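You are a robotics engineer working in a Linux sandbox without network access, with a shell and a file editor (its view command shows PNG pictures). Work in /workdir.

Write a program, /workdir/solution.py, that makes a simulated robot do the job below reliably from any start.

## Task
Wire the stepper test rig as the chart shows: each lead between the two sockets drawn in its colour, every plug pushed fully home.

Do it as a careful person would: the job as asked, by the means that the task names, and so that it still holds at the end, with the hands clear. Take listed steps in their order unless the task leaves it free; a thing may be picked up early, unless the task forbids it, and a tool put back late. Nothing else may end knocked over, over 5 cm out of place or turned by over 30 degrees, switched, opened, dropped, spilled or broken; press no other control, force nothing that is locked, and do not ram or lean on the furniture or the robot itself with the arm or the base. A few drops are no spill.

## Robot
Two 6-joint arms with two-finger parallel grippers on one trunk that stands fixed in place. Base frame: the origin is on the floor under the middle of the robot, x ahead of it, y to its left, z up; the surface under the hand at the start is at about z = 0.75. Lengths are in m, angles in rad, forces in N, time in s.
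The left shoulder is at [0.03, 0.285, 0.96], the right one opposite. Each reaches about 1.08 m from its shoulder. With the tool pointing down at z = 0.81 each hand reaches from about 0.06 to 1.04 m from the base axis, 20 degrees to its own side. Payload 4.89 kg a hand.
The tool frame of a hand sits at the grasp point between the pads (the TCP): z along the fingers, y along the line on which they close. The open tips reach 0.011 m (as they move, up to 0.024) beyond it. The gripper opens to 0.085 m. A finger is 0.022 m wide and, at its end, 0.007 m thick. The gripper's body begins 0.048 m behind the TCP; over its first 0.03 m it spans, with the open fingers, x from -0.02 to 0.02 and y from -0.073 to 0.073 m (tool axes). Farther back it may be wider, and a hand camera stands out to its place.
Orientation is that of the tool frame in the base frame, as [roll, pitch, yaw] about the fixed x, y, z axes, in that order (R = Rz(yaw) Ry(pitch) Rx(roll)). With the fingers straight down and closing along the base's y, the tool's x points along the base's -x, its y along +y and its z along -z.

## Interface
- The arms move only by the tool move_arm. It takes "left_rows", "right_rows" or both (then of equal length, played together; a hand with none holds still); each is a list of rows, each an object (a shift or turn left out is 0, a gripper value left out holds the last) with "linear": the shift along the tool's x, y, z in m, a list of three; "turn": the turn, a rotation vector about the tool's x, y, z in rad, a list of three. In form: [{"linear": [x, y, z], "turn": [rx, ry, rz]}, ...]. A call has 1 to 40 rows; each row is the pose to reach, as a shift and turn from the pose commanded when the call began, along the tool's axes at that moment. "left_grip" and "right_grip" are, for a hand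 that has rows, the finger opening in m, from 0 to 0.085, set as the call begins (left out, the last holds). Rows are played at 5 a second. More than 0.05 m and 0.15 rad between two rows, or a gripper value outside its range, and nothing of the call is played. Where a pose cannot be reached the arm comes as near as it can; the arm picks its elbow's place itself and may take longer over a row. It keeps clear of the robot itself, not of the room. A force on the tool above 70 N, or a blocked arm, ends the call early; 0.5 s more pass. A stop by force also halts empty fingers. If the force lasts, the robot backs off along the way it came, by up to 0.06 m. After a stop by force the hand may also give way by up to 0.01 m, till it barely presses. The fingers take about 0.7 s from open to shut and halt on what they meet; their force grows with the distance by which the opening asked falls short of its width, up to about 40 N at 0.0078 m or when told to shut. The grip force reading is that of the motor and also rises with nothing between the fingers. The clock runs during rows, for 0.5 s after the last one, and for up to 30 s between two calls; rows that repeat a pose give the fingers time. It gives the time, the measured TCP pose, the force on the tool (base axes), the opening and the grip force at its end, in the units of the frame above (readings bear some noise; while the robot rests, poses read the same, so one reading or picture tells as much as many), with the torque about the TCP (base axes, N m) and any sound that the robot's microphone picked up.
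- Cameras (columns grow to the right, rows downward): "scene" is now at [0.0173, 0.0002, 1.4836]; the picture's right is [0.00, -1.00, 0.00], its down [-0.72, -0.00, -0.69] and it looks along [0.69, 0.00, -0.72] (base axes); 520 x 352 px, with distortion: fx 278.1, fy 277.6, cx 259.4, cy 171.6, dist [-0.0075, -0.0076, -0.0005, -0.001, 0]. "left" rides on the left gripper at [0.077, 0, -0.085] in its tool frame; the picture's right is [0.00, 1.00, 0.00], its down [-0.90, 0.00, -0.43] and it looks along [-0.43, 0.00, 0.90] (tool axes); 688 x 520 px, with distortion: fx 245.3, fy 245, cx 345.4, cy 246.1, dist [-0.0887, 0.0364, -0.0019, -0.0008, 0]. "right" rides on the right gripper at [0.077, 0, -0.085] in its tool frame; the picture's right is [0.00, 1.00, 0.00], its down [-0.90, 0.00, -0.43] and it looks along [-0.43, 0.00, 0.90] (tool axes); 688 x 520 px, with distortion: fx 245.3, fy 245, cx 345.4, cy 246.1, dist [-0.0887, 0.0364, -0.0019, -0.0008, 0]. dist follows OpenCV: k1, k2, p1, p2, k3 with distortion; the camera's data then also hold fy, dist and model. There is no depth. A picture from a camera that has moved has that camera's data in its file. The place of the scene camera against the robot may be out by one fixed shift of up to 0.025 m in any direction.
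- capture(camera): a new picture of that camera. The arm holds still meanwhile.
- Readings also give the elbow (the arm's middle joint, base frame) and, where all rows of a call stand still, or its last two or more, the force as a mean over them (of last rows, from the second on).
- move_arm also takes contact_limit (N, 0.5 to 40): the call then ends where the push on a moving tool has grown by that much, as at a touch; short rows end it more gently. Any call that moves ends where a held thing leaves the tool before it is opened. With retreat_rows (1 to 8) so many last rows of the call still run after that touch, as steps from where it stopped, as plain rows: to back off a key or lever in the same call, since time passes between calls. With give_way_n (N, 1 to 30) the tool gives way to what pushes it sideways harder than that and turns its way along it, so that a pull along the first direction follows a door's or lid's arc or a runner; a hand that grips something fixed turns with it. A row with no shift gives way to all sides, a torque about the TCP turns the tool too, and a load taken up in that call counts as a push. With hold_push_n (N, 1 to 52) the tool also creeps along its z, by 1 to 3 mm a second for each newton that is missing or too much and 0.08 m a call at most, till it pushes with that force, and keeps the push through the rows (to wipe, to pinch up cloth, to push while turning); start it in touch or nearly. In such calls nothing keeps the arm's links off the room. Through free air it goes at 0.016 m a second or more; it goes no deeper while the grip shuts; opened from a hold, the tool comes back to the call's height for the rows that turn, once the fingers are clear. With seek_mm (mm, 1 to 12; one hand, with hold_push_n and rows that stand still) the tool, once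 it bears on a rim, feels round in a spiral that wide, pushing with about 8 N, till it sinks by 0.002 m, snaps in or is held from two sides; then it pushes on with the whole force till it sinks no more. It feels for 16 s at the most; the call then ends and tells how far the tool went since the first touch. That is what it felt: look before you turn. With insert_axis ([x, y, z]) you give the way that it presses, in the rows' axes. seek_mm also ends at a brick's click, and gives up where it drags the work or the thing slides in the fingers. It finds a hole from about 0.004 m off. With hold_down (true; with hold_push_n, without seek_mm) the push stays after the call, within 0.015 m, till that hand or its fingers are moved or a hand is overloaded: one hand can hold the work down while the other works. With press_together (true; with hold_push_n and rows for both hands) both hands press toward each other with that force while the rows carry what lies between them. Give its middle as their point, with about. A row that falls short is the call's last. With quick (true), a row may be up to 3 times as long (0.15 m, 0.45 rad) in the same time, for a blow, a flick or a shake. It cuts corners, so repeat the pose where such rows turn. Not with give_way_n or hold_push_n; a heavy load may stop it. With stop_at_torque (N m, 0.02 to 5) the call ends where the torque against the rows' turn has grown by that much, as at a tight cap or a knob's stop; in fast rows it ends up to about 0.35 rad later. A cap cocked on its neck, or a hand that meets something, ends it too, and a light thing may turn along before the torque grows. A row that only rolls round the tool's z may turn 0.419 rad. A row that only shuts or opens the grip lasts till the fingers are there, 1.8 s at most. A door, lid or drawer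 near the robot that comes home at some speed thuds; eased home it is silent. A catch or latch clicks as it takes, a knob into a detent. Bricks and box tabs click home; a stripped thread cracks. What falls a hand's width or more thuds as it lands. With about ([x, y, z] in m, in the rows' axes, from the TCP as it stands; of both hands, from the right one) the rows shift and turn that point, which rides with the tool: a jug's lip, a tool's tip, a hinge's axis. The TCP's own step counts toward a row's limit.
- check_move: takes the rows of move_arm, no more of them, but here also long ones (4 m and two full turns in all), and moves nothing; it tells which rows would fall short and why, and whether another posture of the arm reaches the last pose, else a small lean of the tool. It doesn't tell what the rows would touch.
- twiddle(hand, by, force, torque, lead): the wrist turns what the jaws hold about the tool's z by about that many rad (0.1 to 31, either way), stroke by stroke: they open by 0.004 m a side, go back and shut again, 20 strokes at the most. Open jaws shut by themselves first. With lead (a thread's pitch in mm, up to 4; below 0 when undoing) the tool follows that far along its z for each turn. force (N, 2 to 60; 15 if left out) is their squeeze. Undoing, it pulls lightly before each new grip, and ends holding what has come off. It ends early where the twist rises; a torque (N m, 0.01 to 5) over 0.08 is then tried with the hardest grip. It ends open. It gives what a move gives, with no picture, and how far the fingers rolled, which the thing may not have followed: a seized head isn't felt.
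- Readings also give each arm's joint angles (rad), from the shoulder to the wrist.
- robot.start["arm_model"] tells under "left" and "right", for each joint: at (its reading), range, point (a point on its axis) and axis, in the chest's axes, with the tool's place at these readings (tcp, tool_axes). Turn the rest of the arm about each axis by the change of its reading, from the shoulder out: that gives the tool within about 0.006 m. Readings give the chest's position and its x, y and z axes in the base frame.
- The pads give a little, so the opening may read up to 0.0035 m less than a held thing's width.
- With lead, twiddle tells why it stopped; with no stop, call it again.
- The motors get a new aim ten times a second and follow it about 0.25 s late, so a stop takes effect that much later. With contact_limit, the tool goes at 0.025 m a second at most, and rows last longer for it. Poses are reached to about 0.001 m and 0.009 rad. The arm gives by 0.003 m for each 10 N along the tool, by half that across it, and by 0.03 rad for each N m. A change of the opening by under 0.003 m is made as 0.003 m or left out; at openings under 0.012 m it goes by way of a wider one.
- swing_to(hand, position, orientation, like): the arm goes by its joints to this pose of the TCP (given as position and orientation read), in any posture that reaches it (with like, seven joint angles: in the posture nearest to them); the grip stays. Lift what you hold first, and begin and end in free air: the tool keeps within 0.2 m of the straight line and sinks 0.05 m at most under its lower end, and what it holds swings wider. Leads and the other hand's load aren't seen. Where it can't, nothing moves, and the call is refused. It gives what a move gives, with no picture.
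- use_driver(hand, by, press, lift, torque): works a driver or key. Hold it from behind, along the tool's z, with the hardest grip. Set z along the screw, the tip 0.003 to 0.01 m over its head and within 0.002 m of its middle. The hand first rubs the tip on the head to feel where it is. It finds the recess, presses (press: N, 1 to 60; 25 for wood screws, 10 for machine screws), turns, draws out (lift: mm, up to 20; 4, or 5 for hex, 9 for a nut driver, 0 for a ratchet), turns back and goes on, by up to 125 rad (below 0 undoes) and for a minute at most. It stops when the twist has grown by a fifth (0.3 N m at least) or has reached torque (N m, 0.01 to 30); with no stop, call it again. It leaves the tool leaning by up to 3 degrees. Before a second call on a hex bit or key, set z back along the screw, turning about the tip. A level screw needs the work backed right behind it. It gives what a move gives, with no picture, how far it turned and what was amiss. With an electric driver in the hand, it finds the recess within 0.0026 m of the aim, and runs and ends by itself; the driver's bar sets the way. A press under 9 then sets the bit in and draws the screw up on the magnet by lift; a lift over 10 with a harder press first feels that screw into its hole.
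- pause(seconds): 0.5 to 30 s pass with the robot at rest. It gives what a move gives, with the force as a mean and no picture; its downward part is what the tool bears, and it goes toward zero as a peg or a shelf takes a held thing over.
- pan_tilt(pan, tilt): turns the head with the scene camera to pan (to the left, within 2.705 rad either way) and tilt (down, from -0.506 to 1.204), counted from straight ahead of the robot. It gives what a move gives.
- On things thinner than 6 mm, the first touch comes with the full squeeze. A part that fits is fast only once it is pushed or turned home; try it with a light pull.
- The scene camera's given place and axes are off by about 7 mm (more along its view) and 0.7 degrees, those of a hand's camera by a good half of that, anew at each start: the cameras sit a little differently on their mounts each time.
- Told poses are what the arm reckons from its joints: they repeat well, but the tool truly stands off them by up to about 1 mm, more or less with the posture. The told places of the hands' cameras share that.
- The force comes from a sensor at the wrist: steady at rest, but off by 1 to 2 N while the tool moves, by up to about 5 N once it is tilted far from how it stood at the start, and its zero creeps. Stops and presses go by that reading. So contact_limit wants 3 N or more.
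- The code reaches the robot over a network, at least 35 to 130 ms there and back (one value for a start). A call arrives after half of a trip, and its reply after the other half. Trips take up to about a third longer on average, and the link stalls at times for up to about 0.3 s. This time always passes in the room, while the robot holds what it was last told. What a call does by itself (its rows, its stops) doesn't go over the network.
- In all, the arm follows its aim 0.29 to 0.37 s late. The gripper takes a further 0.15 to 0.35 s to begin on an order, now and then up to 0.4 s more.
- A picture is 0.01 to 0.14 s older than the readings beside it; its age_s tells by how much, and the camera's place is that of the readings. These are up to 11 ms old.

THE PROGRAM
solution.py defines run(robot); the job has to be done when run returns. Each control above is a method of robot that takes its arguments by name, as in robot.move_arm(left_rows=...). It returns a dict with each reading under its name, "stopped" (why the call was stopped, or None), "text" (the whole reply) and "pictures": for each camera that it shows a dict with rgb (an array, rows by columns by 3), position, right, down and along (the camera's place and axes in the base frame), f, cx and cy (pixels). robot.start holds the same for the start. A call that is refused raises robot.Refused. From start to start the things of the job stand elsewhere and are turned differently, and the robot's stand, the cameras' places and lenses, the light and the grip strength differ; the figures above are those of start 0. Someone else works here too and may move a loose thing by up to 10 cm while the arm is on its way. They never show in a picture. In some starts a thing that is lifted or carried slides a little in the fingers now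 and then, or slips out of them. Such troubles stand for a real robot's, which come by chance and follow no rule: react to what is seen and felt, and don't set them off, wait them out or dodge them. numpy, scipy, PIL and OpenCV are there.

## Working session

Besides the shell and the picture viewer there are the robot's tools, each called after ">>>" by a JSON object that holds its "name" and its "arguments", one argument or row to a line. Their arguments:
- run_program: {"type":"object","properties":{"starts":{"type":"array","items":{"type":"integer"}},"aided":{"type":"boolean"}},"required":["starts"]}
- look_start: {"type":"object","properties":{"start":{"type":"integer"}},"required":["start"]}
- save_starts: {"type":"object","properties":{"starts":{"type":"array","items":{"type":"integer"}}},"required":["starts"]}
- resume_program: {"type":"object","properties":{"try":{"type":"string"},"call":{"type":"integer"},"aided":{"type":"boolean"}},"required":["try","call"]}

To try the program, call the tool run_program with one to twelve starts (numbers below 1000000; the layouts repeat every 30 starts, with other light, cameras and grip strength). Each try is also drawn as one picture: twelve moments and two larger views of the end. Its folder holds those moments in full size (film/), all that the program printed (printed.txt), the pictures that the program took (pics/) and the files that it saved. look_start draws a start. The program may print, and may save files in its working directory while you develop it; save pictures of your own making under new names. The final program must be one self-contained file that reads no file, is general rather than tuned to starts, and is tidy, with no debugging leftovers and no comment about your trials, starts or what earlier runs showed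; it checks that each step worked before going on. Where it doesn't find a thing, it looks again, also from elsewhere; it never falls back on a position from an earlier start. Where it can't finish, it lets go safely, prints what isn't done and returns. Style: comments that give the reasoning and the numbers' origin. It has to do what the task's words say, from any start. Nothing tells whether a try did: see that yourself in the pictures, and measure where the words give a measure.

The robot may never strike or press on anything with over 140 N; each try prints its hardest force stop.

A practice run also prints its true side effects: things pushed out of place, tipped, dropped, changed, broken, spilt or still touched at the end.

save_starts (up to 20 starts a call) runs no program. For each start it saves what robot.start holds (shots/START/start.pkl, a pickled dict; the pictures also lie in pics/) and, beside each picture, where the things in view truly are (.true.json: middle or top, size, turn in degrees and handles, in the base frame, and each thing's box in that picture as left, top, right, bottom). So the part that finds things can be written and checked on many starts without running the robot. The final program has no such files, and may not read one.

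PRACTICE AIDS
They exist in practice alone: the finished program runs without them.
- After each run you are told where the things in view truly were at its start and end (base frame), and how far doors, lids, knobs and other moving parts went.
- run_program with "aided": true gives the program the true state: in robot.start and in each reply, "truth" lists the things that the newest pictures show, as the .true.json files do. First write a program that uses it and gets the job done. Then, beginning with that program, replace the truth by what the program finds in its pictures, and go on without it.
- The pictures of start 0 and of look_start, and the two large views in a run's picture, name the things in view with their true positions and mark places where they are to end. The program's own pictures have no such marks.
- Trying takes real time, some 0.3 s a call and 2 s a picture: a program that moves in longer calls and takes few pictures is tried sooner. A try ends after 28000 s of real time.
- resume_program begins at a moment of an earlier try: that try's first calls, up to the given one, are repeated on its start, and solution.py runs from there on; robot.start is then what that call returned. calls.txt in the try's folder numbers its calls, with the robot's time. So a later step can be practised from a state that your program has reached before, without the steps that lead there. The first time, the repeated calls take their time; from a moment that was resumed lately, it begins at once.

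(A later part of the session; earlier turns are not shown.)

```bash
cd /workdir; cat src/p5_job.py
```

```text
# ---------------------------------------------------------------- handling plugs

class Hold(namedtuple("Hold", "tilt behind above")):
    """A hold on a plug: the hand's lean, and how far the TCP is behind its middle and above it."""

    def pose(self, middle, yaw):
        """The hand's pose that goes with this pose of the plug."""
        return middle - self.behind * heading(yaw) + self.above * UP, tool_axes(yaw, self.tilt)


# Beyond the usual leans the TCP shifts, so that the pads still meet the middle of the body.
HOLDS = [Hold(tilt, GRASP_BEHIND + GRASP_ABOVE * (np.tan(tilt) - np.tan(np.clip(tilt, 0, TILT))), GRASP_ABOVE)
         for tilt in TILTS]


def first_found(attempts, what):
    for result in attempts:
        if result is not None:
            return result
    raise Trouble(f"cannot find {what}")


class Bench:
    """The robot at the bench: what it has measured there, and what it can do with one plug."""

    def __init__(self, robot):
        self.robot, self.hand = robot, Hand(robot, "right")
        self.mat = self.rig = self.panel = self.hold = None
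        self.chart = {}
        # How far to the left of their measured places the sockets turned out to be.
        self.felt = []
        # The force reading just before a push, and the places where a cord has been gripped.
        self.unloaded, self.tugged = np.zeros(3), []

    # ------------------------------------------------------------ looking

    def scene_views(self):
        yield View(self.robot.start["pictures"]["scene"])
        for pan, tilt in ((0.0, 0.8), (-0.4, 0.8), (0.4, 0.8), (0.0, 1.1), (0.0, 0.5)):
            self.robot.pan_tilt(pan=pan, tilt=tilt)
            yield View(self.robot.capture(camera="scene")["pictures"]["scene"])

    def survey(self):
        """Find the mat, read the chart, and measure the rig."""
        hand = self.hand
        # The right arm reaches every socket, so the left one only has to keep out of its way.
        Hand(self.robot, "left").travel((np.array([0.40, 0.62, 1.12]), tool_axes(0, 0)))
        self.mat = mat = first_found((find_mat(view, 0.06) for view in self.scene_views()), "the mat")
        ahead, left = mat.axes
        # The rig stands about 0.2 m beyond the mat's middle, and the chart 0.2 m behind that.
        row = mat.middle + 0.19 * ahead + (SOCKET_Z - MAT_Z) * UP
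        chart = mat.middle + 0.41 * ahead + 0.275 * UP
        shifts = ((0.0, 0.0), (0.03, 0.0), (0.03, 0.06), (0.03, -0.06), (0.08, 0.0))
        self.chart = first_found((read_chart(hand.look(camera_pose(
            chart + aside * left, mat.yaw, 0.84, 0.29 + back, 0.14))) for back, aside in shifts), "the chart")
        self.rig, hand.mount = first_found(
            (self.measure_rig(row + aside * left, 0.22 + back) for back, aside in shifts), "the sockets")
        self.mat = first_found((find_mat(hand.look((mat.middle + 0.06 * ahead + height * UP, tool_axes(mat.yaw, 0))),
                                         0.02) for height in (0.26, 0.32)), "the mat")
        self.panel = Panel(self.look_down(self.rig), self.rig)

    def measure_rig(self, row, distance):
        """The rig's pose and the camera's mount from a front view and five more, or None."""
        front = self.hand.look(camera_pose(row, self.mat.yaw, 0.73, distance, 0.21))
        rig = spot_rig(front)
        if rig is None:
            return None
        # Views from both sides and from above, mirrored so that their errors cancel.
        others = [self.hand.look(camera_pose(rig.middle + aside * rig.left, rig.yaw + turn, tilt, 0.23, 0.21))
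                  for aside, turn, tilt in ((-0.15, 0.55, 0.45), (-0.15, -0.55, 0.45), (0.0, 0.0, 0.25),
                                            (0.15, 0.55, 0.45), (0.15, -0.55, 0.45))]
        return calibrate([front] + others, rig)

    def look_down(self, rig, aside=0.0, height=0.27):
        return self.hand.look((rig.at(aside, 0.135, MAT_Z + height), tool_axes(rig.yaw, 0)), grip=OPENING)

    def table_plan(self, view, aside=0.0):
        """A plan of the table from the panel to its near edge."""
        return Plan(view, self.rig, self.mat, self.rig.at(aside, 0.19, MAT_Z), 0.19, 0.40, 0.001)

    def overview(self):
        """A plan of the whole mat. Rig and mat are both loose, so both are found anew."""
        rig = self.rig
        for _ in range(4):
            view = self.look_down(rig)
            rig, sure = self.panel.locate(view, rig)
            if sure:
                # Less than 1.5 mm is the noise of this measurement.
                if np.linalg.norm(rig.sockets - self.rig.sockets, axis=1).max() > 0.0015:
                    self.rig = rig
                self.mat = find_mat(view, 0.012) or self.mat
                return self.table_plan(view)
        raise Trouble("cannot find the rig again")

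    def loose_plugs(self, colour, count, plan):
        """Up to count loose plugs of this lead, from left to right. Those that the overview
        does not show are sought from nearer by."""
        plugs = plan.plugs(colour, count)
        for aside in (0.0, 0.2, -0.2):
            if len(plugs) >= count:
                break
            nearer = self.table_plan(self.look_down(self.rig, aside, 0.18), aside)
            plugs += [new for new in nearer.plugs(colour, count)
                      if all(np.linalg.norm(new.middle - old.middle) > 0.012 for old in plugs)]
        plugs = sorted(plugs, key=lambda plug: -plug.score)[:count]
        return sorted(plugs, key=lambda plug: -self.rig.aside(plug.middle))

    def look_closely(self, point):
        """A fine plan of this place's surroundings."""
        rig = self.rig
        poses = (camera_pose(point, rig.yaw, tilt, 0.17, 0.30) for tilt in TILTS)
        # The hand itself stays 0.06 m from the panel.
        poses = ((position - rig.inward * max(0.06 - rig.before(position), 0), axes) for position, axes in poses)
        view = self.hand.look(first_found(filter(self.hand.reaches, poses), "a place to look from"))
        return Plan(view, rig, self.mat, point, 0.07, 0.07, 0.0005)

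    # ------------------------------------------------------------ what the hand can do

    def possible(self, pose, slack=0.0):
        """Whether the arm reaches this pose with the hand 5 mm or more from the rig's boxes."""
        points, margin = pose[0] + HAND_OUTLINE @ pose[1].T, 0.005 + slack
        inside = (self.rig.before(points) < margin) & (points[:, 2] < BOX_TOP_Z + margin) \
            & (abs(self.rig.aside(points)) < RIG_HALF_LENGTH + margin)
        return self.hand.reaches(pose, slack) and not inside.any()

    def hold_for(self, plug, target, slack=0.0):
        """The best hold that serves both where the plug lies and at its target, which is a
        socket's number or a place on the mat. None if there is none."""
        rig, to_socket = self.rig, isinstance(target, int)
        goal = rig.sockets[target] - BODY_HALF * rig.inward if to_socket else target
        if abs(wrapped(plug.yaw - rig.yaw)) > MOST_YAW:
            return None
        return next((hold for hold in HOLDS if (hold.tilt >= LEAST_TILT or not to_socket)
                     and self.possible(hold.pose(plug.middle, plug.yaw), slack)
                     and self.hand.reaches(hold.pose(goal, rig.yaw))), None)

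    # ------------------------------------------------------------ picking up and laying down

    def held_middle(self, yaw):
        return self.hand.position + self.hold.behind * heading(yaw) - self.hold.above * UP

    def holds_plug(self):
        # The pads give by up to 3.5 mm; a cord caught beside the plug would add 4 mm.
        return 0.0085 < self.hand.width < 0.0140

    def check_hold(self):
        if not self.holds_plug():
            raise Trouble("the plug is not in the fingers")

    def descend(self, pose, opening):
        """Bring the open fingers down to this pose, or as far as they go freely."""
        position, axes = pose
        self.hand.travel((position + 0.06 * UP, axes), (position + 0.02 * UP, axes), grip=opening)
        self.hand.move(pose, contact_limit=6)

    def pick(self, colour, expected, target):
        """Look closely at a loose plug, and take a hold on it that suits its target."""
        hand, plan = self.hand, self.look_closely(expected.middle)
        plug = min(plan.plugs(colour, 2), key=lambda plug: np.linalg.norm(plug.middle - expected.middle), default=None)
        # From so near, a plug scores over 0.8, and a bight of raised cord less than 0.6.
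        if plug is None or plug.score < 0.6 or np.linalg.norm(plug.middle - expected.middle) > 0.015:
            raise Trouble(f"the {colour} plug is not where it seemed to be")
        hold, clutter = self.hold_for(plug, target), plan.clutter(plug)
        opening = next((width for width in (OPENING, NARROW_OPENING) if plan.finger_room(clutter, plug, width)), None)
        if hold is None or opening is None:
            raise Trouble(f"there is no room to grip the {colour} plug")
        self.descend(hold.pose(plug.middle, plug.yaw), opening)
        offset = plug.middle - hand.position
        if -offset[2] > GRASP_ABOVE + 0.003:
            raise Trouble("something lies under the fingers")
        hand.grip(0.0)
        self.check_hold()
        self.hold = Hold(hold.tilt, offset @ heading(plug.yaw), -offset[2])

    def carry(self, middle, lowest, partner=None):
        """Bring the held plug over to middle, turning it to face the rig and keeping it at the
        height lowest or more. Round a loose partner it swings in an arc like a skipping rope's,
        which lifts the cord over the neighbouring plugs instead of ploughing through them."""
        hand = self.hand
        yaw = np.arctan2(-hand.axes[1, 0], -hand.axes[0, 0])
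        start, poses = self.held_middle(yaw), []
        for part in np.linspace(0, 1, 6):
            point = start + part * (middle - start)
            point[2] = lowest
            if partner is not None:
                point[2] = max(lowest, partner[2] + np.sqrt(max(ARC ** 2 - np.sum((point - partner)[:2] ** 2), 0)))
            poses.append(self.hold.pose(point, yaw + part * wrapped(self.rig.yaw - yaw)))
        hand.travel(*poses, self.hold.pose(middle, self.rig.yaw), step=0.03)
        self.check_hold()

    def let_go(self):
        """Open the fingers, and draw them off along their own length."""
        hand, self.hold = self.hand, None
        hand.grip(OPENING)
        hand.move(hand.shifted(-0.07 * hand.axes[:, 2]), step=0.025)

    def lay_down(self, middle):
        self.carry(middle + 0.012 * UP, middle[2] + 0.03)
        self.hand.move(self.hold.pose(middle, self.rig.yaw), contact_limit=6)
        self.let_go()

    def cord_hold(self, plan, colour, near, end):
        """A hand pose that grips this cord close to near, and the cord's heading toward its
        end. A place that was gripped before has not helped, and is passed over."""
        for middle, yaw in plan.cord_holds(colour, near):
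            if any(np.linalg.norm(middle - old) < 0.015 for old in self.tugged[-3:]):
                continue
            yaw += np.pi * ((end - middle) @ heading(yaw) < 0)
            hand_yaw = yaw + np.pi * (abs(wrapped(yaw - self.rig.yaw)) > MOST_YAW)
            # Upright fingers pinch a thin cord best.
            poses = (Hold(tilt, 0.0, GRASP_ABOVE).pose(middle, hand_yaw) for tilt in sorted(TILTS, key=abs))
            pose = next(filter(self.possible, poses), None)
            if pose is not None:
                return middle, yaw, pose
        raise Trouble(f"there is no room to grip the {colour} cord")

    def tug(self, colour, plan, end, near, place):
        """Lift a plug that cannot be gripped by its cord, so that it dangles, and trail it down
        at place. end is where the plug is, and near where the cord is best gripped."""
        hand, rig = self.hand, self.rig
        spot, _, _ = self.cord_hold(plan, colour, near, end)
        try:
            middle, yaw, (position, axes) = self.cord_hold(self.look_closely(spot), colour, spot, end)
        finally:
            self.tugged.append(spot)
        # The fingertips go down till they touch, and then just clear of the ground.
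        self.descend((position - 0.008 * UP, axes), NARROW_OPENING)
        hand.move(hand.shifted(0.0015 * UP))
        hand.grip(0.0)
        if not 0.001 < hand.width < 0.007:
            raise Trouble(f"the {colour} cord is not in the fingers")
        # The plug comes to face the rig, or to lie sideways if the wrist cannot turn so far.
        askew = wrapped(yaw - rig.yaw)
        final = rig.yaw + np.sign(askew) * np.pi / 2 * (abs(askew) > MOST_YAW)
        turned = Rotation.from_euler("z", final - yaw).as_matrix() @ axes
        length, grip = np.linalg.norm(end - middle), hand.position - middle
        dangling = grip + (min(length, 0.1) + 0.04) * UP
        # A cord that comes taut stops the hand before it can pull a plug out of its socket.
        hand.move((middle + dangling, axes), (place + dangling, turned),
                  (place - length * heading(final) + grip + 0.008 * UP, turned), step=0.02, contact_limit=5)
        self.let_go()

    # ------------------------------------------------------------ plugging in

    def mouth(self, socket):
        """Where a plug's middle is when its pin is about to enter this socket."""
        return self.rig.at(SOCKET_LEFT[socket] + np.median(self.felt[-5:] or [0.0]), TIP, SOCKET_Z)

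    def depth(self):
        """How far the held plug's pin has gone past the sockets' mouths."""
        return TIP - self.rig.before(self.held_middle(self.rig.yaw))

    def push(self, depth, limit):
        """Push the held plug toward this depth until the force has grown by limit, then take the
        load off the arm, or the fingers would spring against the panel when they open."""
        hand, inward = self.hand, self.rig.inward
        hand.move(hand.shifted((depth - self.depth()) * inward), step=0.004, contact_limit=limit)
        load = (self.unloaded - hand.force) @ inward
        if load > 3:
            hand.move(hand.shifted(-load / STIFFNESS * inward))

    def regrip(self):
        """A plug that has scraped over the rim sits askew in the fingers, and jams. Let go of it,
        so that the socket straightens it, and take it again with the hand right in line."""
        hand, rig = self.hand, self.rig
        hand.grip(NARROW_OPENING)
        hand.move(hand.shifted((SOCKET_Z + GRASP_ABOVE - hand.position[2]) * UP))
        hand.grip(0.0)
        self.check_hold()
        self.hold = self.hold._replace(above=hand.position[2] - SOCKET_Z)
        # Across its length the hand is twice as stiff.
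        hand.move(hand.shifted((hand.force - self.unloaded) @ rig.left / (2 * STIFFNESS) * rig.left))

    def plug_in(self, socket, partner):
        hand, rig = self.hand, self.rig
        # The plug passes over those already home, and comes down 10 mm short of the panel.
        self.carry(self.mouth(socket) - 0.010 * rig.inward, SOCKET_Z + 0.035, partner)
        hand.travel(self.hold.pose(self.mouth(socket) - 0.006 * rig.inward, rig.yaw))
        self.unloaded = hand.force
        hand.heard.clear()
        # In line, the pin slides in with 4 to 8 N; more than that means it has met the rim.
        self.push(0.011, 9)
        if self.depth() < 0.007:
            hand.play([{"linear": [0.0, 0.0, 0.0]}] * 2, hold_push_n=11, seek_mm=5,
                      insert_axis=(rig.inward @ hand.axes).tolist())
            if self.depth() > 0.007:
                self.regrip()
        # It snaps home at about 14 N. From about 22 N on the whole rig begins to slide.
        for limit in (19, 21, 25):
            if "snap" in hand.heard or self.depth() < 0.007:
                break
            if limit > 19:
                self.regrip()
            self.push(PIN + 0.008, limit)
        if "snap" not in hand.heard:
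            hand.move(hand.shifted(-(self.depth() + 0.010) * rig.inward), step=0.01)
            raise Trouble(f"the plug did not snap into {SOCKET_NAMES[socket]}")
        self.felt.append(rig.aside(hand.position) - SOCKET_LEFT[socket])
        self.let_go()

    def seated(self, socket):
        """Whether there is a plug in this socket that is fully home, once it has been pushed
        harder than it takes to snap in. One that gives is gripped and pushed again."""
        hand, rig = self.hand, self.rig
        home = self.mouth(socket) + PIN * rig.inward
        hold = first_found((hold for hold in HOLDS if hand.reaches(hold.pose(home, rig.yaw))), "a way to the socket")
        # Gripped 3 mm farther back than usual, so that the fingers cannot bear on the panel.
        hold = hold._replace(behind=hold.behind + 0.003)
        firm = False
        for _ in range(3):
            self.descend(hold.pose(home, rig.yaw), OPENING)
            self.unloaded = hand.force
            hand.grip(0.0)
            if self.holds_plug():
                self.hold = hold
                before = self.depth()
                self.push(before + 18 / STIFFNESS, 19)
                firm = self.depth() - before < 0.0025
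            present = self.holds_plug()
            self.let_go()
            if firm or not present:
                break
        return firm
```

```bash
cd /workdir; cat src/p6_plan.py; cat dev/debug.py
```

```text
# ---------------------------------------------------------------- the job

# A plug goes to its target, a socket's number or a place on the mat. other is where the lead's
# other end is, if known. plug is None if it cannot be made out.
Move = namedtuple("Move", "colour plug target other")


class Job(Bench):
    """Which plug goes where, and when."""

    def __init__(self, robot):
        super().__init__(robot)
        self.home = set()
        # For each lead: its failed moves since the last good one, and how often it has made way.
        self.misses, self.made_way = Counter(), Counter()

    def empty(self, colour):
        return [socket for socket in self.chart[colour] if socket not in self.home]

    def other_end(self, colour, plug, plugs):
        """Where the lead's other plug is, loose or home, or None."""
        ends = [other.middle for other in plugs if other is not plug] \
            + [self.rig.sockets[socket] - BODY_HALF * self.rig.inward for socket in self.chart[colour]
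               if socket in self.home]
        return ends[0] if ends else None

    def back_row(self, aside):
        """How far before the panel the back row is at this offset. It stays 0.035 m inside the
        mat's near edge, so that the plugs outweigh the loop of cord that hangs over the table's."""
        return BACK_ROW - max(0.035 - MAT_SIZE[0] / 2 - self.mat.offset(self.rig.at(aside, BACK_ROW, MAT_Z))[0], 0)

    def free_places(self, plan, colour, aside, before, other):
        """Places on the mat where this lead's plug would have room and its cord would reach,
        the nearest to the given one first."""
        rig = self.rig
        places = np.array([rig.at(left, self.back_row(left) - nearer, MAT_Z + BODY_HALF_WIDTH)
                           for left in aside + np.arange(-60, 61) * 0.01 for nearer in np.arange(14) * 0.01])
        clearance = plan.clearance(colour)
        room = np.minimum(*(plan.values(clearance, places - back * rig.inward) for back in (0.0, 0.02)))
        # A finger reaches 0.02 m from the plug's axis.
        good = (room > 0.024) & (abs(self.mat.offset(places)) < MAT_SIZE / 2).all(1)
        if other is not None:
            apart = np.linalg.norm(places - other, axis=1)
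            good &= (apart > 0.035) & (apart < SPAN - 0.04)
        # More room is worth a little distance, for plugs are often turned after they are laid.
        cost = np.hypot(rig.aside(places) - aside, rig.before(places) - before) + 0.5 * np.maximum(0.05 - room, 0)
        return places[good][np.argsort(cost[good])]

    def shift(self, plan, colour, plug, other, aside, before, suits):
        """The move that lays a plug at the free place nearest to the given one that suits, or None.
        It stays on its side of a loose partner."""
        rig, both_loose = self.rig, len(self.empty(colour)) == 2 and other is not None
        for place in self.free_places(plan, colour, aside, before, other):
            crosses = both_loose and (rig.aside(place) - rig.aside(other)) * (rig.aside(plug.middle) - rig.aside(other)) < 0
            if not crosses and suits(place) and self.hold_for(plug, place, SLACK):
                return Move(colour, plug, place, other)
        return None

    def draw_back(self, plan, colour, plug, other, before):
        rig = self.rig
        aside, least = rig.aside(plug.middle), rig.before(plug.middle) + 0.02
        return self.shift(plan, colour, plug, other, aside, before,
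                          lambda place: rig.before(place) > least and abs(rig.aside(place) - aside) < 0.06)

    def make_way(self, colour, plan):
        """Moves that draw back the loose plugs which this lead would hang over."""
        rig, ends = self.rig, SOCKET_LEFT[list(self.chart[colour])]
        for lead in self.chart:
            if lead == colour or not self.empty(lead) or self.made_way[lead] >= 7:
                continue
            plugs = sorted(plan.plugs(lead, len(self.empty(lead))), key=lambda plug: rig.before(plug.middle))
            if not any(ends.min() - 0.035 < rig.aside(plug.middle) < ends.max() + 0.035 for plug in plugs):
                continue
            for plug in plugs:
                row = self.back_row(rig.aside(plug.middle))
                if rig.before(plug.middle) < row - 0.03:
                    yield self.draw_back(plan, lead, plug, self.other_end(lead, plug, plugs),
                                         min(row, rig.before(plugs[-1].middle) + BACK_STEP))

    def make_ready(self, plan, colour, plug, other, socket):
        """The move to a place from which the hand can take this plug on to its socket."""
        rig = self.rig
        return self.shift(plan, colour, plug, other, rig.aside(plug.middle), max(rig.before(plug.middle), 0.15),
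                          lambda place: self.hold_for(Plug(place, rig.yaw, 1.0), socket, 3 * SLACK))

    def moves_for_one(self, colour, plan, plug):
        socket, other = self.empty(colour)[0], self.other_end(colour, plug, [])
        if self.hold_for(plug, socket, SLACK):
            yield Move(colour, plug, socket, other)
        yield self.make_ready(plan, colour, plug, other, socket)
        yield Move(colour, plug, None, other)

    def moves_for_two(self, colour, plan, plugs):
        """The lead keeps its U shape throughout: its left plug stays on the left and goes into
        the left socket, for a cord that is crossed over kinks up and shoves its neighbours."""
        rig, sockets = self.rig, self.empty(colour)
        others = [plugs[1].middle, plugs[0].middle]
        asides, wanted = [rig.aside(plug.middle) for plug in plugs], SOCKET_LEFT[sockets]
        # For each plug, if it went in now: how far it would be from the other, and on which side.
        spans = [np.linalg.norm(rig.sockets[sockets[i]] - BODY_HALF * rig.inward - others[i]) for i in (0, 1)]
        uncrossed = [wanted[0] - asides[1] > 0.04, asides[0] - wanted[1] > 0.04]
        ready = [self.hold_for(plugs[i], sockets[i], SLACK) for i in (0, 1)]
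        for i in np.argsort(spans):
            if uncrossed[i] and spans[i] < SPAN and ready[i]:
                # The other plug will be turned sideways, and then needs room for the hand's width.
                if rig.before(others[i]) < 0.10:
                    yield self.draw_back(plan, colour, plugs[1 - i], plugs[i].middle, 0.125)
                yield Move(colour, plugs[i], sockets[i], others[i])
        # Too far: walk. The leading plug steps ahead, if possible past the other's socket; when
        # it can get no farther, the trailing one closes up.
        way = np.sign(wanted.mean() - np.mean(asides))
        lead, trail = (0, 1) if way > 0 else (1, 0)
        goal = way * min(way * wanted[trail] + 0.07, way * asides[trail] + STRIDE)
        for i, aside in ((lead, goal), (trail, asides[lead] - way * 0.07)):
            if way * (aside - asides[i]) > 0.05:
                yield self.shift(plan, colour, plugs[i], others[i], aside, BACK_ROW,
                                 lambda place: way * (rig.aside(place) - asides[i]) > 0.04)
        for i in (lead, trail):
            if not ready[i]:
                yield self.make_ready(plan, colour, plugs[i], others[i], sockets[i])
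        # No room to walk: the leading plug goes in and draws the other after it.
        yield Move(colour, plugs[lead], sockets[lead] if ready[lead] else None, others[lead])

    def next_move(self, colour, plan):
        """The best move that brings this lead on. Where a plug cannot be gripped, the move's
        target is None."""
        count = len(self.empty(colour))
        move = next(filter(None, self.make_way(colour, plan)), None) if count == 2 else None
        if move:
            self.made_way[move.colour] += 1
            return move
        plugs = self.loose_plugs(colour, count, plan)
        if len(plugs) < count:
            return Move(colour, None, None, self.other_end(colour, None, plugs))
        return next(filter(None, self.moves_for_two(colour, plan, plugs) if count == 2
                           else self.moves_for_one(colour, plan, plugs[0])))

    def spare_place(self, plan, move, end):
        """A free place for a plug that is now at end, in the middle of the mat's depth."""
        places = self.free_places(plan, move.colour, self.rig.aside(end), 0.18, move.other)
        return places[0] if len(places) else self.mat.resting(self.rig.at(self.rig.aside(end), 0.18, MAT_Z))

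    def perform(self, move, plan):
        colour, plug, target, other = move
        if plug is None:
            end = plan.stray_end(colour, other)
            self.tug(colour, plan, end, end, self.spare_place(plan, move, end))
        elif target is None or self.misses[colour] >= 2:
            self.tug(colour, plan, plug.middle, plug.middle - TIP * heading(plug.yaw),
                     self.spare_place(plan, move, plug.middle))
        elif isinstance(target, int):
            self.pick(colour, plug, target)
            try:
                self.plug_in(target, other if len(self.empty(colour)) == 2 else None)
            except Trouble:
                if self.holds_plug():
                    self.lay_down(self.spare_place(plan, move, self.rig.sockets[target]))
                raise
            self.home.add(target)
        else:
            self.pick(colour, plug, target)
            self.lay_down(target)

    def wire(self, colour):
        """Move plugs until both of this lead's are home, or too much has gone wrong."""
        troubles = 0
        for _ in range(25):
            if not self.empty(colour) or troubles >= 8:
                return
            lead = colour
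            try:
                plan = self.overview()
                move = self.next_move(colour, plan)
                lead = move.colour
                self.perform(move, plan)
                self.misses[lead] = 0
            except Trouble as trouble:
                print(f"{lead} lead: {trouble}")
                troubles += 1
                # Two tries at the plug, then two at its cord, and so on in turn.
                self.misses[lead] = (self.misses[lead] + 1) % 4
                self.let_go()

    def order(self):
        """The leads from the middle of the mat outward, for the outer ones walk through the
        lanes that the inner ones leave. Of two equally far out, the one nearer its sockets."""
        plan = self.overview()
        asides = {colour: np.mean([self.rig.aside(plug.middle) for plug in plan.plugs(colour, 2)] or [1.0])
                  for colour in self.chart}
        lanes = sorted(asides, key=asides.get)
        return sorted(lanes, key=lambda colour: (abs(2 * lanes.index(colour) + 1 - len(lanes)),
                                                 abs(SOCKET_LEFT[list(self.chart[colour])].mean() - asides[colour])))

    def inspect(self):
        """Try every plug by hand, since handling one lead can pull at another."""
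        self.overview()
        for socket in sorted(self.home):
            if not self.seated(socket):
                print(f"no plug is home in {SOCKET_NAMES[socket]} any more")
                self.home.remove(socket)

    def work(self):
        self.survey()
        order = self.order()
        for _ in range(3):
            for colour in 2 * order:
                self.wire(colour)
            self.inspect()
            if len(self.home) == len(SOCKET_NAMES):
                break


def run(robot):
    job = Job(robot)
    try:
        job.work()
    except Trouble as trouble:
        print(f"Giving up: {trouble}.")
    job.let_go()
    missing = [name for socket, name in enumerate(SOCKET_NAMES) if socket not in job.home]
    print("Not done: no plug is home in " + ", ".join(missing) + "." if missing else "All seven leads are home.")


# ======================= development wrapper (not part of the final program)
import pickle as _pk, time as _tm, traceback as _tb, builtins as _bi, os as _os
class _Abort(BaseException): pass
MAXP = 9; _P = []; _LOG = open('log.txt', 'w'); _N = [0, 0.0, 0]; _JOB = [None]
def _f(x):
    if isinstance(x, Plug): return f'Plug({_f(x.middle)},{np.degrees(x.yaw):.0f}deg,{x.score:.2f})'
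    if isinstance(x, np.ndarray) and x.shape == (3,):
        r = _JOB[0].rig
        return f'[u{r.aside(x)*1000:.0f} d{r.before(x)*1000:.0f} z{x[2]*1000:.0f}]' if r else str(x.round(4))
    if isinstance(x, (list, tuple)): return '(' + ','.join(map(_f, x)) + ')'
    if isinstance(x, (str, int, np.bool_, float, type(None), set, dict)): return str(x)
    return type(x).__name__
def _log(*a): _LOG.write(f'c{_N[0]} t{_N[1]:.0f} ' + ' '.join(map(str, a)) + '\n'); _LOG.flush()
def print(*a):
    _log('PRINT', *a); _P.append(' '.join(map(str, a)))
    if len(_P) >= MAXP: raise _Abort()
class _Proxy:
    def __init__(s, robot): s.r = robot; s.start = robot.start; s.Refused = robot.Refused
    def __getattr__(s, name):
        fn = getattr(s.r, name)
        def call(**kw):
            r = fn(**kw); _N[0] += 1; _N[1] = r.get('time_s', _N[1]); j = _JOB[0]
            if name == 'capture':
                d = dict(r['pictures'][kw['camera']]); ok, b = cv2.imencode('.png', np.ascontiguousarray(d.pop('rgb')[:, :, ::-1]))
                d.update(png=b.tobytes(), p=j.hand.position, R=j.hand.axes, w=j.hand.width, truth=r.get('truth'), call=_N[0], mount=j.hand.mount,
                         rig=j.rig and (j.rig.middle, j.rig.yaw), mat=j.mat and (j.mat.middle, j.mat.yaw), home=set(j.home))
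                with open('snaps.pk', 'ab') as f: _pk.dump(d, f)
                _log('  pic', _N[2]); _N[2] += 1
            elif 'right_position' in r:
                p = np.array(r['right_position']); F = np.array(r['right_ft_force'])
                pos = f'u{j.rig.aside(p)*1000:.1f} d{j.rig.before(p)*1000:.1f} z{p[2]*1000:.1f}' if j.rig else p.round(4)
                _log('  .', name[:4], len(kw.get('right_rows', [])), {k[:9]: v for k, v in kw.items() if 'rows' not in k and 'axis' not in k} or '', pos, 'F', F.round(1), f"w{r['right_width']*1000:.1f}",
                     f"g{r['right_finger_force']:.0f}", r['stopped'] or '', *re.findall(r'heard:.*', r['text']), *(re.findall(r'(?:seek|note).*', r['text'])))
            return r
        return call
def _wrap(name):
    fn = getattr(Job, name)
    def g(self, *a, **k):
        if name in ('plug_in', 'lay_down', 'wire', 'tug', 'inspect'): _log(name.upper(), _f(a))
        r = fn(self, *a, **k)
        if name == 'pick': _log('pick tilt', round(np.degrees(self.hold.tilt)), np.round(np.array(self.hold[1:]) * 1000, 1))
        elif r is not None: _log(name, _f(a[:1]), '->', _f(r))
        if name == 'survey': _log('rig', self.rig.middle.round(4), np.degrees(self.rig.yaw).round(2), 'mat', self.mat.middle.round(4), np.degrees(self.mat.yaw).round(2), 'mount', (self.hand.mount * 1000).round(1), self.chart)
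        return r
    setattr(Job, name, g)
for _n in 'survey order next_move pick plug_in lay_down wire loose_plugs inspect tug seated'.split():
    if hasattr(Job, _n): _wrap(_n)
_init = Job.__init__
def _i(self, robot): _init(self, robot); _JOB[0] = self
Job.__init__ = _i
_run = run
def run(robot):
    try: _run(_Proxy(robot))
    except _Abort: _JOB[0].let_go(); _JOB[0].overview()
    except Exception: _log(_tb.format_exc()); raise
    _bi.print(f'home {len(_JOB[0].home)} prints {len(_P)}', _P[0][:90] if _P else '')
```

```bash
cd /workdir; cat dev/lib.py dev/t14.py dev/t13.py dev/t15.py dev/l.sh dev/mv.sh dev/m.py dev/ins2.py
```

```text
import pickle,glob,sys,time
exec(''.join(open(f).read() for f in sorted(glob.glob('src/p[0-9]*.py'))))
np.set_printoptions(precision=2,suppress=True,linewidth=200)
def load(run):
    S=[]
    with open(f'runs/{run}/snaps.pk','rb') as f:
        while True:
            try: S.append(pickle.load(f))
            except Exception: break
    return S
def rgb(s): return cv2.imdecode(np.frombuffer(s['png'],np.uint8),1)[:,:,::-1]
def view(s): return View(dict(s,rgb=rgb(s)),s['mount'])
def rig_of(s): return Rig(*s['rig'])
def mat_of(s): return Mat(s['mat'][0][:2],s['mat'][1])
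COL={'red':(0,0,255),'orange':(0,140,255),'yellow':(0,255,255),'green':(0,200,0),'blue':(255,60,0),'black':(255,0,255),'white':(255,255,255)}
def show(plan):
    a=np.nan_to_num(plan.view.sample(plan.view.rgb,plan.points))[:,:,::-1]
    b=sum(plan.share[n][...,None]*np.array(c) for n,c in COL.items())+30*plan.seen[...,None]
    return np.clip(np.hstack([a,b]),0,255).astype(np.uint8)
def sheet(ims,cols,out='v/a.png'):
    o=[np.ascontiguousarray(i) for i in ims]; h=max(i.shape[0] for i in o); w=max(i.shape[1] for i in o)
    o=[cv2.copyMakeBorder(i,0,h-i.shape[0],0,w-i.shape[1],0) for i in o]
    while len(o)%cols: o.append(np.zeros_like(o[0]))
    cv2.imwrite(out,np.vstack([np.hstack(o[i:i+cols]) for i in range(0,len(o),cols)]))
def crop(s,tag,w=500,rows=(0,330),gain=True):
    im=rgb(s)[rows[0]:rows[1],:,::-1].astype(np.float32)
    if gain: im=np.clip(im*min(2.2,220/np.percentile(im,99)),0,255)
    im=cv2.resize(im.astype(np.uint8),None,fx=w/im.shape[1],fy=w/im.shape[1],interpolation=cv2.INTER_AREA)
    cv2.putText(im,tag,(4,im.shape[0]-6),0,0.55,(0,255,255),2); return im
exec(open('dev/lib.py').read())
ims=[]
for a in sys.argv[1:]:
    r,i=a.split(':'); s=load(r)[int(i)]; rig=rig_of(s); mat=mat_of(s)
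    plan=Plan(view(s),rig,mat,rig.at(0,0.19,0.76),0.15,0.32,0.001)
    im=show(plan).astype(np.float32); w=im.shape[1]//2; im[:,:w]*=min(2.5,200/np.percentile(im[:,:w],98)); ims.append(cv2.resize(np.clip(im,0,255).astype(np.uint8),None,fx=1.4,fy=1.4))
sheet(ims,1)
exec(open('dev/lib.py').read())
# t13.py run:idx:colour ... : the planner's move for a logged overview
import pickle
class R: start=pickle.load(open('shots/1/start.pkl','rb'))
def job_of(s):
    j=Job(R); j.rig=rig_of(s); j.mat=mat_of(s); j.home=set(s['home'])
    j.chart={'black': (0, 5), 'red': (1, 2), 'orange': (3, 4), 'yellow': (8, 11), 'green': (7, 12), 'blue': (6, 10), 'white': (9, 13)}
    return j
def f(j,x):
    if isinstance(x,Plug): return f(j,x.middle)+'%.0f'%np.degrees(x.yaw)
    if isinstance(x,np.ndarray): return '[u%.0f d%.0f]'%(j.rig.aside(x)*1000,j.rig.before(x)*1000)
    return str(x)
if __name__=='__main__':
  for a in sys.argv[1:]:
    r,i,c=a.split(':'); s=load(r)[int(i)]; j=job_of(s); plan=j.table_plan(view(s)); t=time.time()
    j.loose_plugs=lambda c,n,p: sorted(p.plugs(c,n),key=lambda q:-j.rig.aside(q.middle))
    if c=='order': j.overview=lambda: plan; print(j.order()); continue
    m=j.next_move(c,plan); h=m.plug and m.target is not None and j.hold_for(m.plug,m.target)
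    print(a,*[f(j,x) for x in m],'tilt',h and round(np.degrees(h.tilt)),'%.1fs'%(time.time()-t))
exec(open('dev/lib.py').read())
for r in sorted(glob.glob('runs/012*')+glob.glob('runs/009*')):
    r=r[5:]; S=[]
    with open(f'runs/{r}/snaps.pk','rb') as f:
        for _ in range(10): S.append(pickle.load(f))
    s=S[9]; v=view(s); rig=rig_of(s); mat=mat_of(s); soft=cv2.GaussianBlur(v.rgb,(0,0),0.7); ref=log_colour(np.median(soft[mat_pixels(v.rgb)],0)); o=[]
    plan=Plan(v,rig,mat,rig.at(0,0.19,0.76),0.15,0.34,0.001)
    for c in ('red','orange','yellow'):
        p=plan.plugs(c,2)[0]; col=log_colour(v.sample(soft,grid(p.middle+0.005*UP,heading(p.yaw),leftward(p.yaw),0.008,0.002,0.001)))-ref
        pts=grid(p.middle-0.09*heading(p.yaw)-0.003*UP,heading(p.yaw),leftward(p.yaw),0.03,0.012,0.0005); cc=log_colour(v.sample(soft,pts))-ref
        k=(cc[...,0]-cc[...,1]).argmax(1); cord=cc[np.arange(len(k)),k]
        o.append('%s %.2f: %.2f %.2f / %.2f %.2f'%(c[:3],p.score,*np.median(col,(0,1))[:2],*np.median(cord,0)[:2]))
    print(r[9:].rjust(3),' | '.join(o),np.exp(ref[:2]).round(2),round(float(np.exp(ref[2]))))
#!/bin/bash
# l.sh run from to : the log between two calls, shortened
awk -v a=$2 -v b=$3 '{n=substr($1,2)+0; if(n>=a&&n<=b)print}' /workdir/runs/$1/log.txt | sed -E "s/stopped in row/stop/; s/\(right hand\):? ?//; s/the force on the tool changed by as much as was asked//; s/; the commanded pose (is now the measured one|now lies on the row's line, as far along as the tool got)//; s/ +\. move//; s/ z762//g; s/Plug//g; s/,Plan//; s/ t[0-9]+ / /; s/'//g; s/right_gri/g/; s/contact_l/cl/" | cut -c1-${4:-150}
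#!/bin/bash
# mv.sh run from to : the moves between two picture numbers
awk -v a=$2 -v b=$3 '/  pic/{p=$NF} p>=a&&p<=b&&/next_move|PRINT|TUG/{print "#" p, $0}' /workdir/runs/$1/log.txt | sed -E 's/ z7[56][0-9]//g; s/Plug//g; s/ t[0-9]+ / /; s/next_move//; s/PRINT//; s/,Plan//; s/deg//; s/ -> / /' | cut -c1-120
exec(open('dev/lib.py').read())
# usage: m.py cols width run:idx,idx run:idx ...
ims=[]
for a in sys.argv[3:]:
    r,idx=a.split(':'); S=load(r)
    ims+=[crop(S[i],f"{r[9:]}#{i} c{S[i]['call']}",int(sys.argv[2])) for i in eval('['+idx+']')]
sheet(ims,int(sys.argv[1]))
import re,sys,glob
# per insertion that was not plain: the calls' (du, depth, dz, force)
tot=0
for r in sys.argv[1:]:
    L=open(f'{r}/log.txt').read().split('\n'); n=0; out=[]
    for i,l in enumerate(L):
        if 'PLUG_IN' not in l: continue
        n+=1; tot+=1; seq=[]; u0=None
        for m in L[i+2:]:
            if '  . move' not in m or "0.026" in m: break
            u,d,z=map(float,re.search(r'u(-?[\d.]+) d(-?[\d.]+) z([\d.]+)',m).groups()); g=re.search(r' g(\d+)',m).group(1); w=re.search(r' w([\d.]+)',m).group(1)
            if u0 is None: u0,z0=u,z; continue
            k='S' if 'seek' in m else 'p' if 'contact' in m else 'G' if "gri': 0.0}" in m else None
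            if k=='G': seq.append('G' if float(w)>5 else 'LOST')
            elif k: seq.append(k+('%.0f'%(39.5-d))+('(%+.1f,%+.1f)'%(u-u0,z-z0) if k=='S' else '')+('!' if 'snap' in m else ''))
        if len(seq)>2 or not any('!' in s for s in seq): out.append(f'[{n}] '+' '.join(seq))
    print(r[14:],'g'+g,n,' '.join(out))
print(tot)
```

```bash
cd /workdir; for r in runs/012_*; do echo "== $r"; grep -h PRINT $r/log.txt | cut -c1-110; done; nproc; free -g
```

```text
== runs/012_start31
c257 t414 PRINT yellow lead: there is no room to grip the yellow plug
c263 t423 PRINT yellow lead: there is no room to grip the yellow plug
c419 t690 PRINT blue lead: there is no room to grip the blue plug
c597 t954 PRINT All seven leads are home.
== runs/012_start32
c588 t932 PRINT All seven leads are home.
== runs/012_start33
c333 t554 PRINT orange lead: there is no room to grip the orange plug
c339 t562 PRINT orange lead: there is no room to grip the orange plug
c356 t609 PRINT orange lead: there is no room to grip the orange plug
c362 t618 PRINT orange lead: there is no room to grip the orange plug
c454 t784 PRINT green lead: something lies under the fingers
c462 t795 PRINT green lead: something lies under the fingers
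c640 t1069 PRINT All seven leads are home.
== runs/012_start34
c526 t802 PRINT All seven leads are home.
== runs/012_start35
c531 t852 PRINT All seven leads are home.
== runs/012_start41
c174 t274 PRINT orange lead: there is no room to grip the orange plug
c180 t281 PRINT orange lead: there is no room to grip the orange plug
c197 t318 PRINT orange lead: there is no room to grip the orange plug
c372 t608 PRINT orange lead: there is no room to grip the orange plug
c376 t612 PRINT orange lead: there is no room to grip the orange cord
c380 t618 PRINT orange lead: there is no room to grip the orange cord
c386 t628 PRINT orange lead: there is no room to grip the orange plug
c392 t636 PRINT orange lead: there is no room to grip the orange plug
c396 t640 PRINT orange lead: there is no room to grip the orange cord
== runs/012_start43
c385 t647 PRINT blue lead: the plug is not in the fingers
c437 t749 PRINT blue lead: the blue cord is not in the fingers
c458 t787 PRINT blue lead: the blue cord is not in the fingers
c468 t803 PRINT blue lead: the blue cord is not in the fingers
c489 t839 PRINT blue lead: the blue cord is not in the fingers
c705 t1186 PRINT All seven leads are home.
== runs/012_start47
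c554 t874 PRINT All seven leads are home.
== runs/012_start49
c297 t487 PRINT black lead: something lies under the fingers
c305 t499 PRINT black lead: something lies under the fingers
c322 t532 PRINT black lead: there is no room to grip the black plug
c328 t541 PRINT black lead: there is no room to grip the black plug
c642 t1032 PRINT All seven leads are home.
== runs/012_start50
c567 t883 PRINT All seven leads are home.
== runs/012_start52
c266 t438 PRINT yellow lead: the plug did not snap into MOTOR 2
c640 t1008 PRINT All seven leads are home.
== runs/012_start54
c535 t816 PRINT All seven leads are home.
2
               total        used        free      shared  buff/cache   available
Mem:               3           0           3           0           0           3
Swap:              0           0           0
```

```bash
cd /workdir; dev/mv.sh 012_start41 0 200 | head -60
```

```text
#10 c23  (red) (black,([u245 d89],-1,0.55),[u245 d185],[u204 d91])
#12 c34  (red) (black,([u203 d95],-2,0.55),[u203 d255],[u244 d182])
#14 c45  (red) (black,([u245 d181],10,0.60),[u245 d255],[u201 d253])
#16 c56  (red) (yellow,([u162 d95],-0,0.83),[u162 d185],[u120 d97])
#18 c67  (red) (yellow,([u120 d99],-2,0.83),[u120 d255],[u163 d182])
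#20 c78  (red) (yellow,([u161 d186],9,0.83),[u161 d255],[u116 d251])
#22 c89  (red) (red,([u78 d99],1,0.81),1,[u36 d101])
#24 c103  (red) (red,([u43 d91],-58,0.78),2,[u248 d14 z799])
#26 c117  (white) (blue,([u-173 d111],-0,0.89),[u-173 d205],[u-214 d113])
#28 c128  (white) (blue,([u-214 d116],-0,0.86),[u-214 d255],[u-173 d205])
#30 c139  (white) (orange,([u-132 d109],-1,0.68),[u-162 d135],[u-90 d107])
#32 c150  (white) (orange,([u-90 d107],-0,0.58),[u-120 d225],[u-163 d134])
#34 c161  (white) (orange,([u-154 d159],-5,0.76),[u-124 d255],[u-118 d220])
#36 c172  (white) (orange,([u-119 d219],-9,0.77),[u-89 d255],[u-127 d252])
#37 c174  orange lead: there is no room to grip the orange plug
#38 c178  (white) (orange,([u-119 d219],-10,0.78),[u-89 d255],[u-127 d251])
#39 c180  orange lead: there is no room to grip the orange plug
#40 c184  (white) (orange,([u-118 d219],-9,0.78),[u-88 d255],[u-127 d251])
#40 c184 TUG (orange,[u-118 d219],[u-112 d250],[u-88 d185])
#42 c195  (white) (orange,([u-116 d218],-11,0.77),[u-116 d255],[u-90 d218])
#43 c197  orange lead: there is no room to grip the orange plug
#44 c201  (white) (blue,([u-177 d212],11,0.88),[u-177 d255],[u-215 d252])
#46 c212  (white) (white,([u-48 d104],1,0.72),13,[u-6 d102])
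#48 c231  (white) (white,([u-15 d92],63,0.75),9,[u-283 d15 z799])
#50 c245  (yellow) (yellow,([u116 d249],9,0.82),[u-60 d255],[u160 d254])
#52 c256  (yellow) (yellow,([u158 d254],34,0.83),[u9 d255],[u-61 d253])
#54 c267  (yellow) (yellow,([u-60 d253],-18,0.78),[u-139 d255],[u7 d253])
#56 c278  (yellow) (yellow,([u8 d253],13,0.74),8,[u-140 d253])
#58 c292  (yellow) (yellow,([u-142 d240],-82,0.72),11,[u-79 d14 z799])
#60 c311  (black) (green,([u327 d90],1,0.81),[u327 d185],[u287 d91])
#62 c322  (black) (green,([u290 d112],4,0.89),[u290 d255],[u327 d184])
#64 c333  (black) (green,([u325 d186],7,0.86),[u325 d255],[u287 d252])
#66 c344  (black) (black,([u243 d253],3,0.69),0,[u200 d250])
#68 c357  (black) (black,([u202 d238],-59,0.64),5,[u286 d14 z799])
#70 c370  (orange) (orange,([u-89 d218],6,0.74),3,[u-115 d218])
#71 c372  orange lead: there is no room to grip the orange plug
#72 c376  (orange) (orange,([u-89 d218],7,0.71),3,[u-115 d218])
#72 c376 TUG (orange,[u-89 d218],[u-92 d251],[u-49 d185])
#72 c376  orange lead: there is no room to grip the orange cord
#73 c380  (orange) (orange,([u-89 d218],8,0.72),3,[u-115 d218])
#73 c380 TUG (orange,[u-89 d218],[u-92 d251],[u-59 d185])
#73 c380  orange lead: there is no room to grip the orange cord
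#74 c384  (orange) (orange,([u-90 d218],7,0.73),3,[u-116 d218])
#75 c386  orange lead: there is no room to grip the orange plug
#76 c390  (orange) (orange,([u-90 d218],7,0.74),3,[u-116 d218])
#77 c392  orange lead: there is no room to grip the orange plug
#78 c396  (orange) (orange,([u-89 d218],7,0.74),3,[u-116 d218])
#78 c396 TUG (orange,[u-89 d218],[u-92 d250],[u-49 d185])
#78 c396  orange lead: there is no room to grip the orange cord
```

```bash
cd /workdir; python3 dev/t14.py 012_start41:30 012_start41:36 012_start41:70
```

```text
(no output)
```

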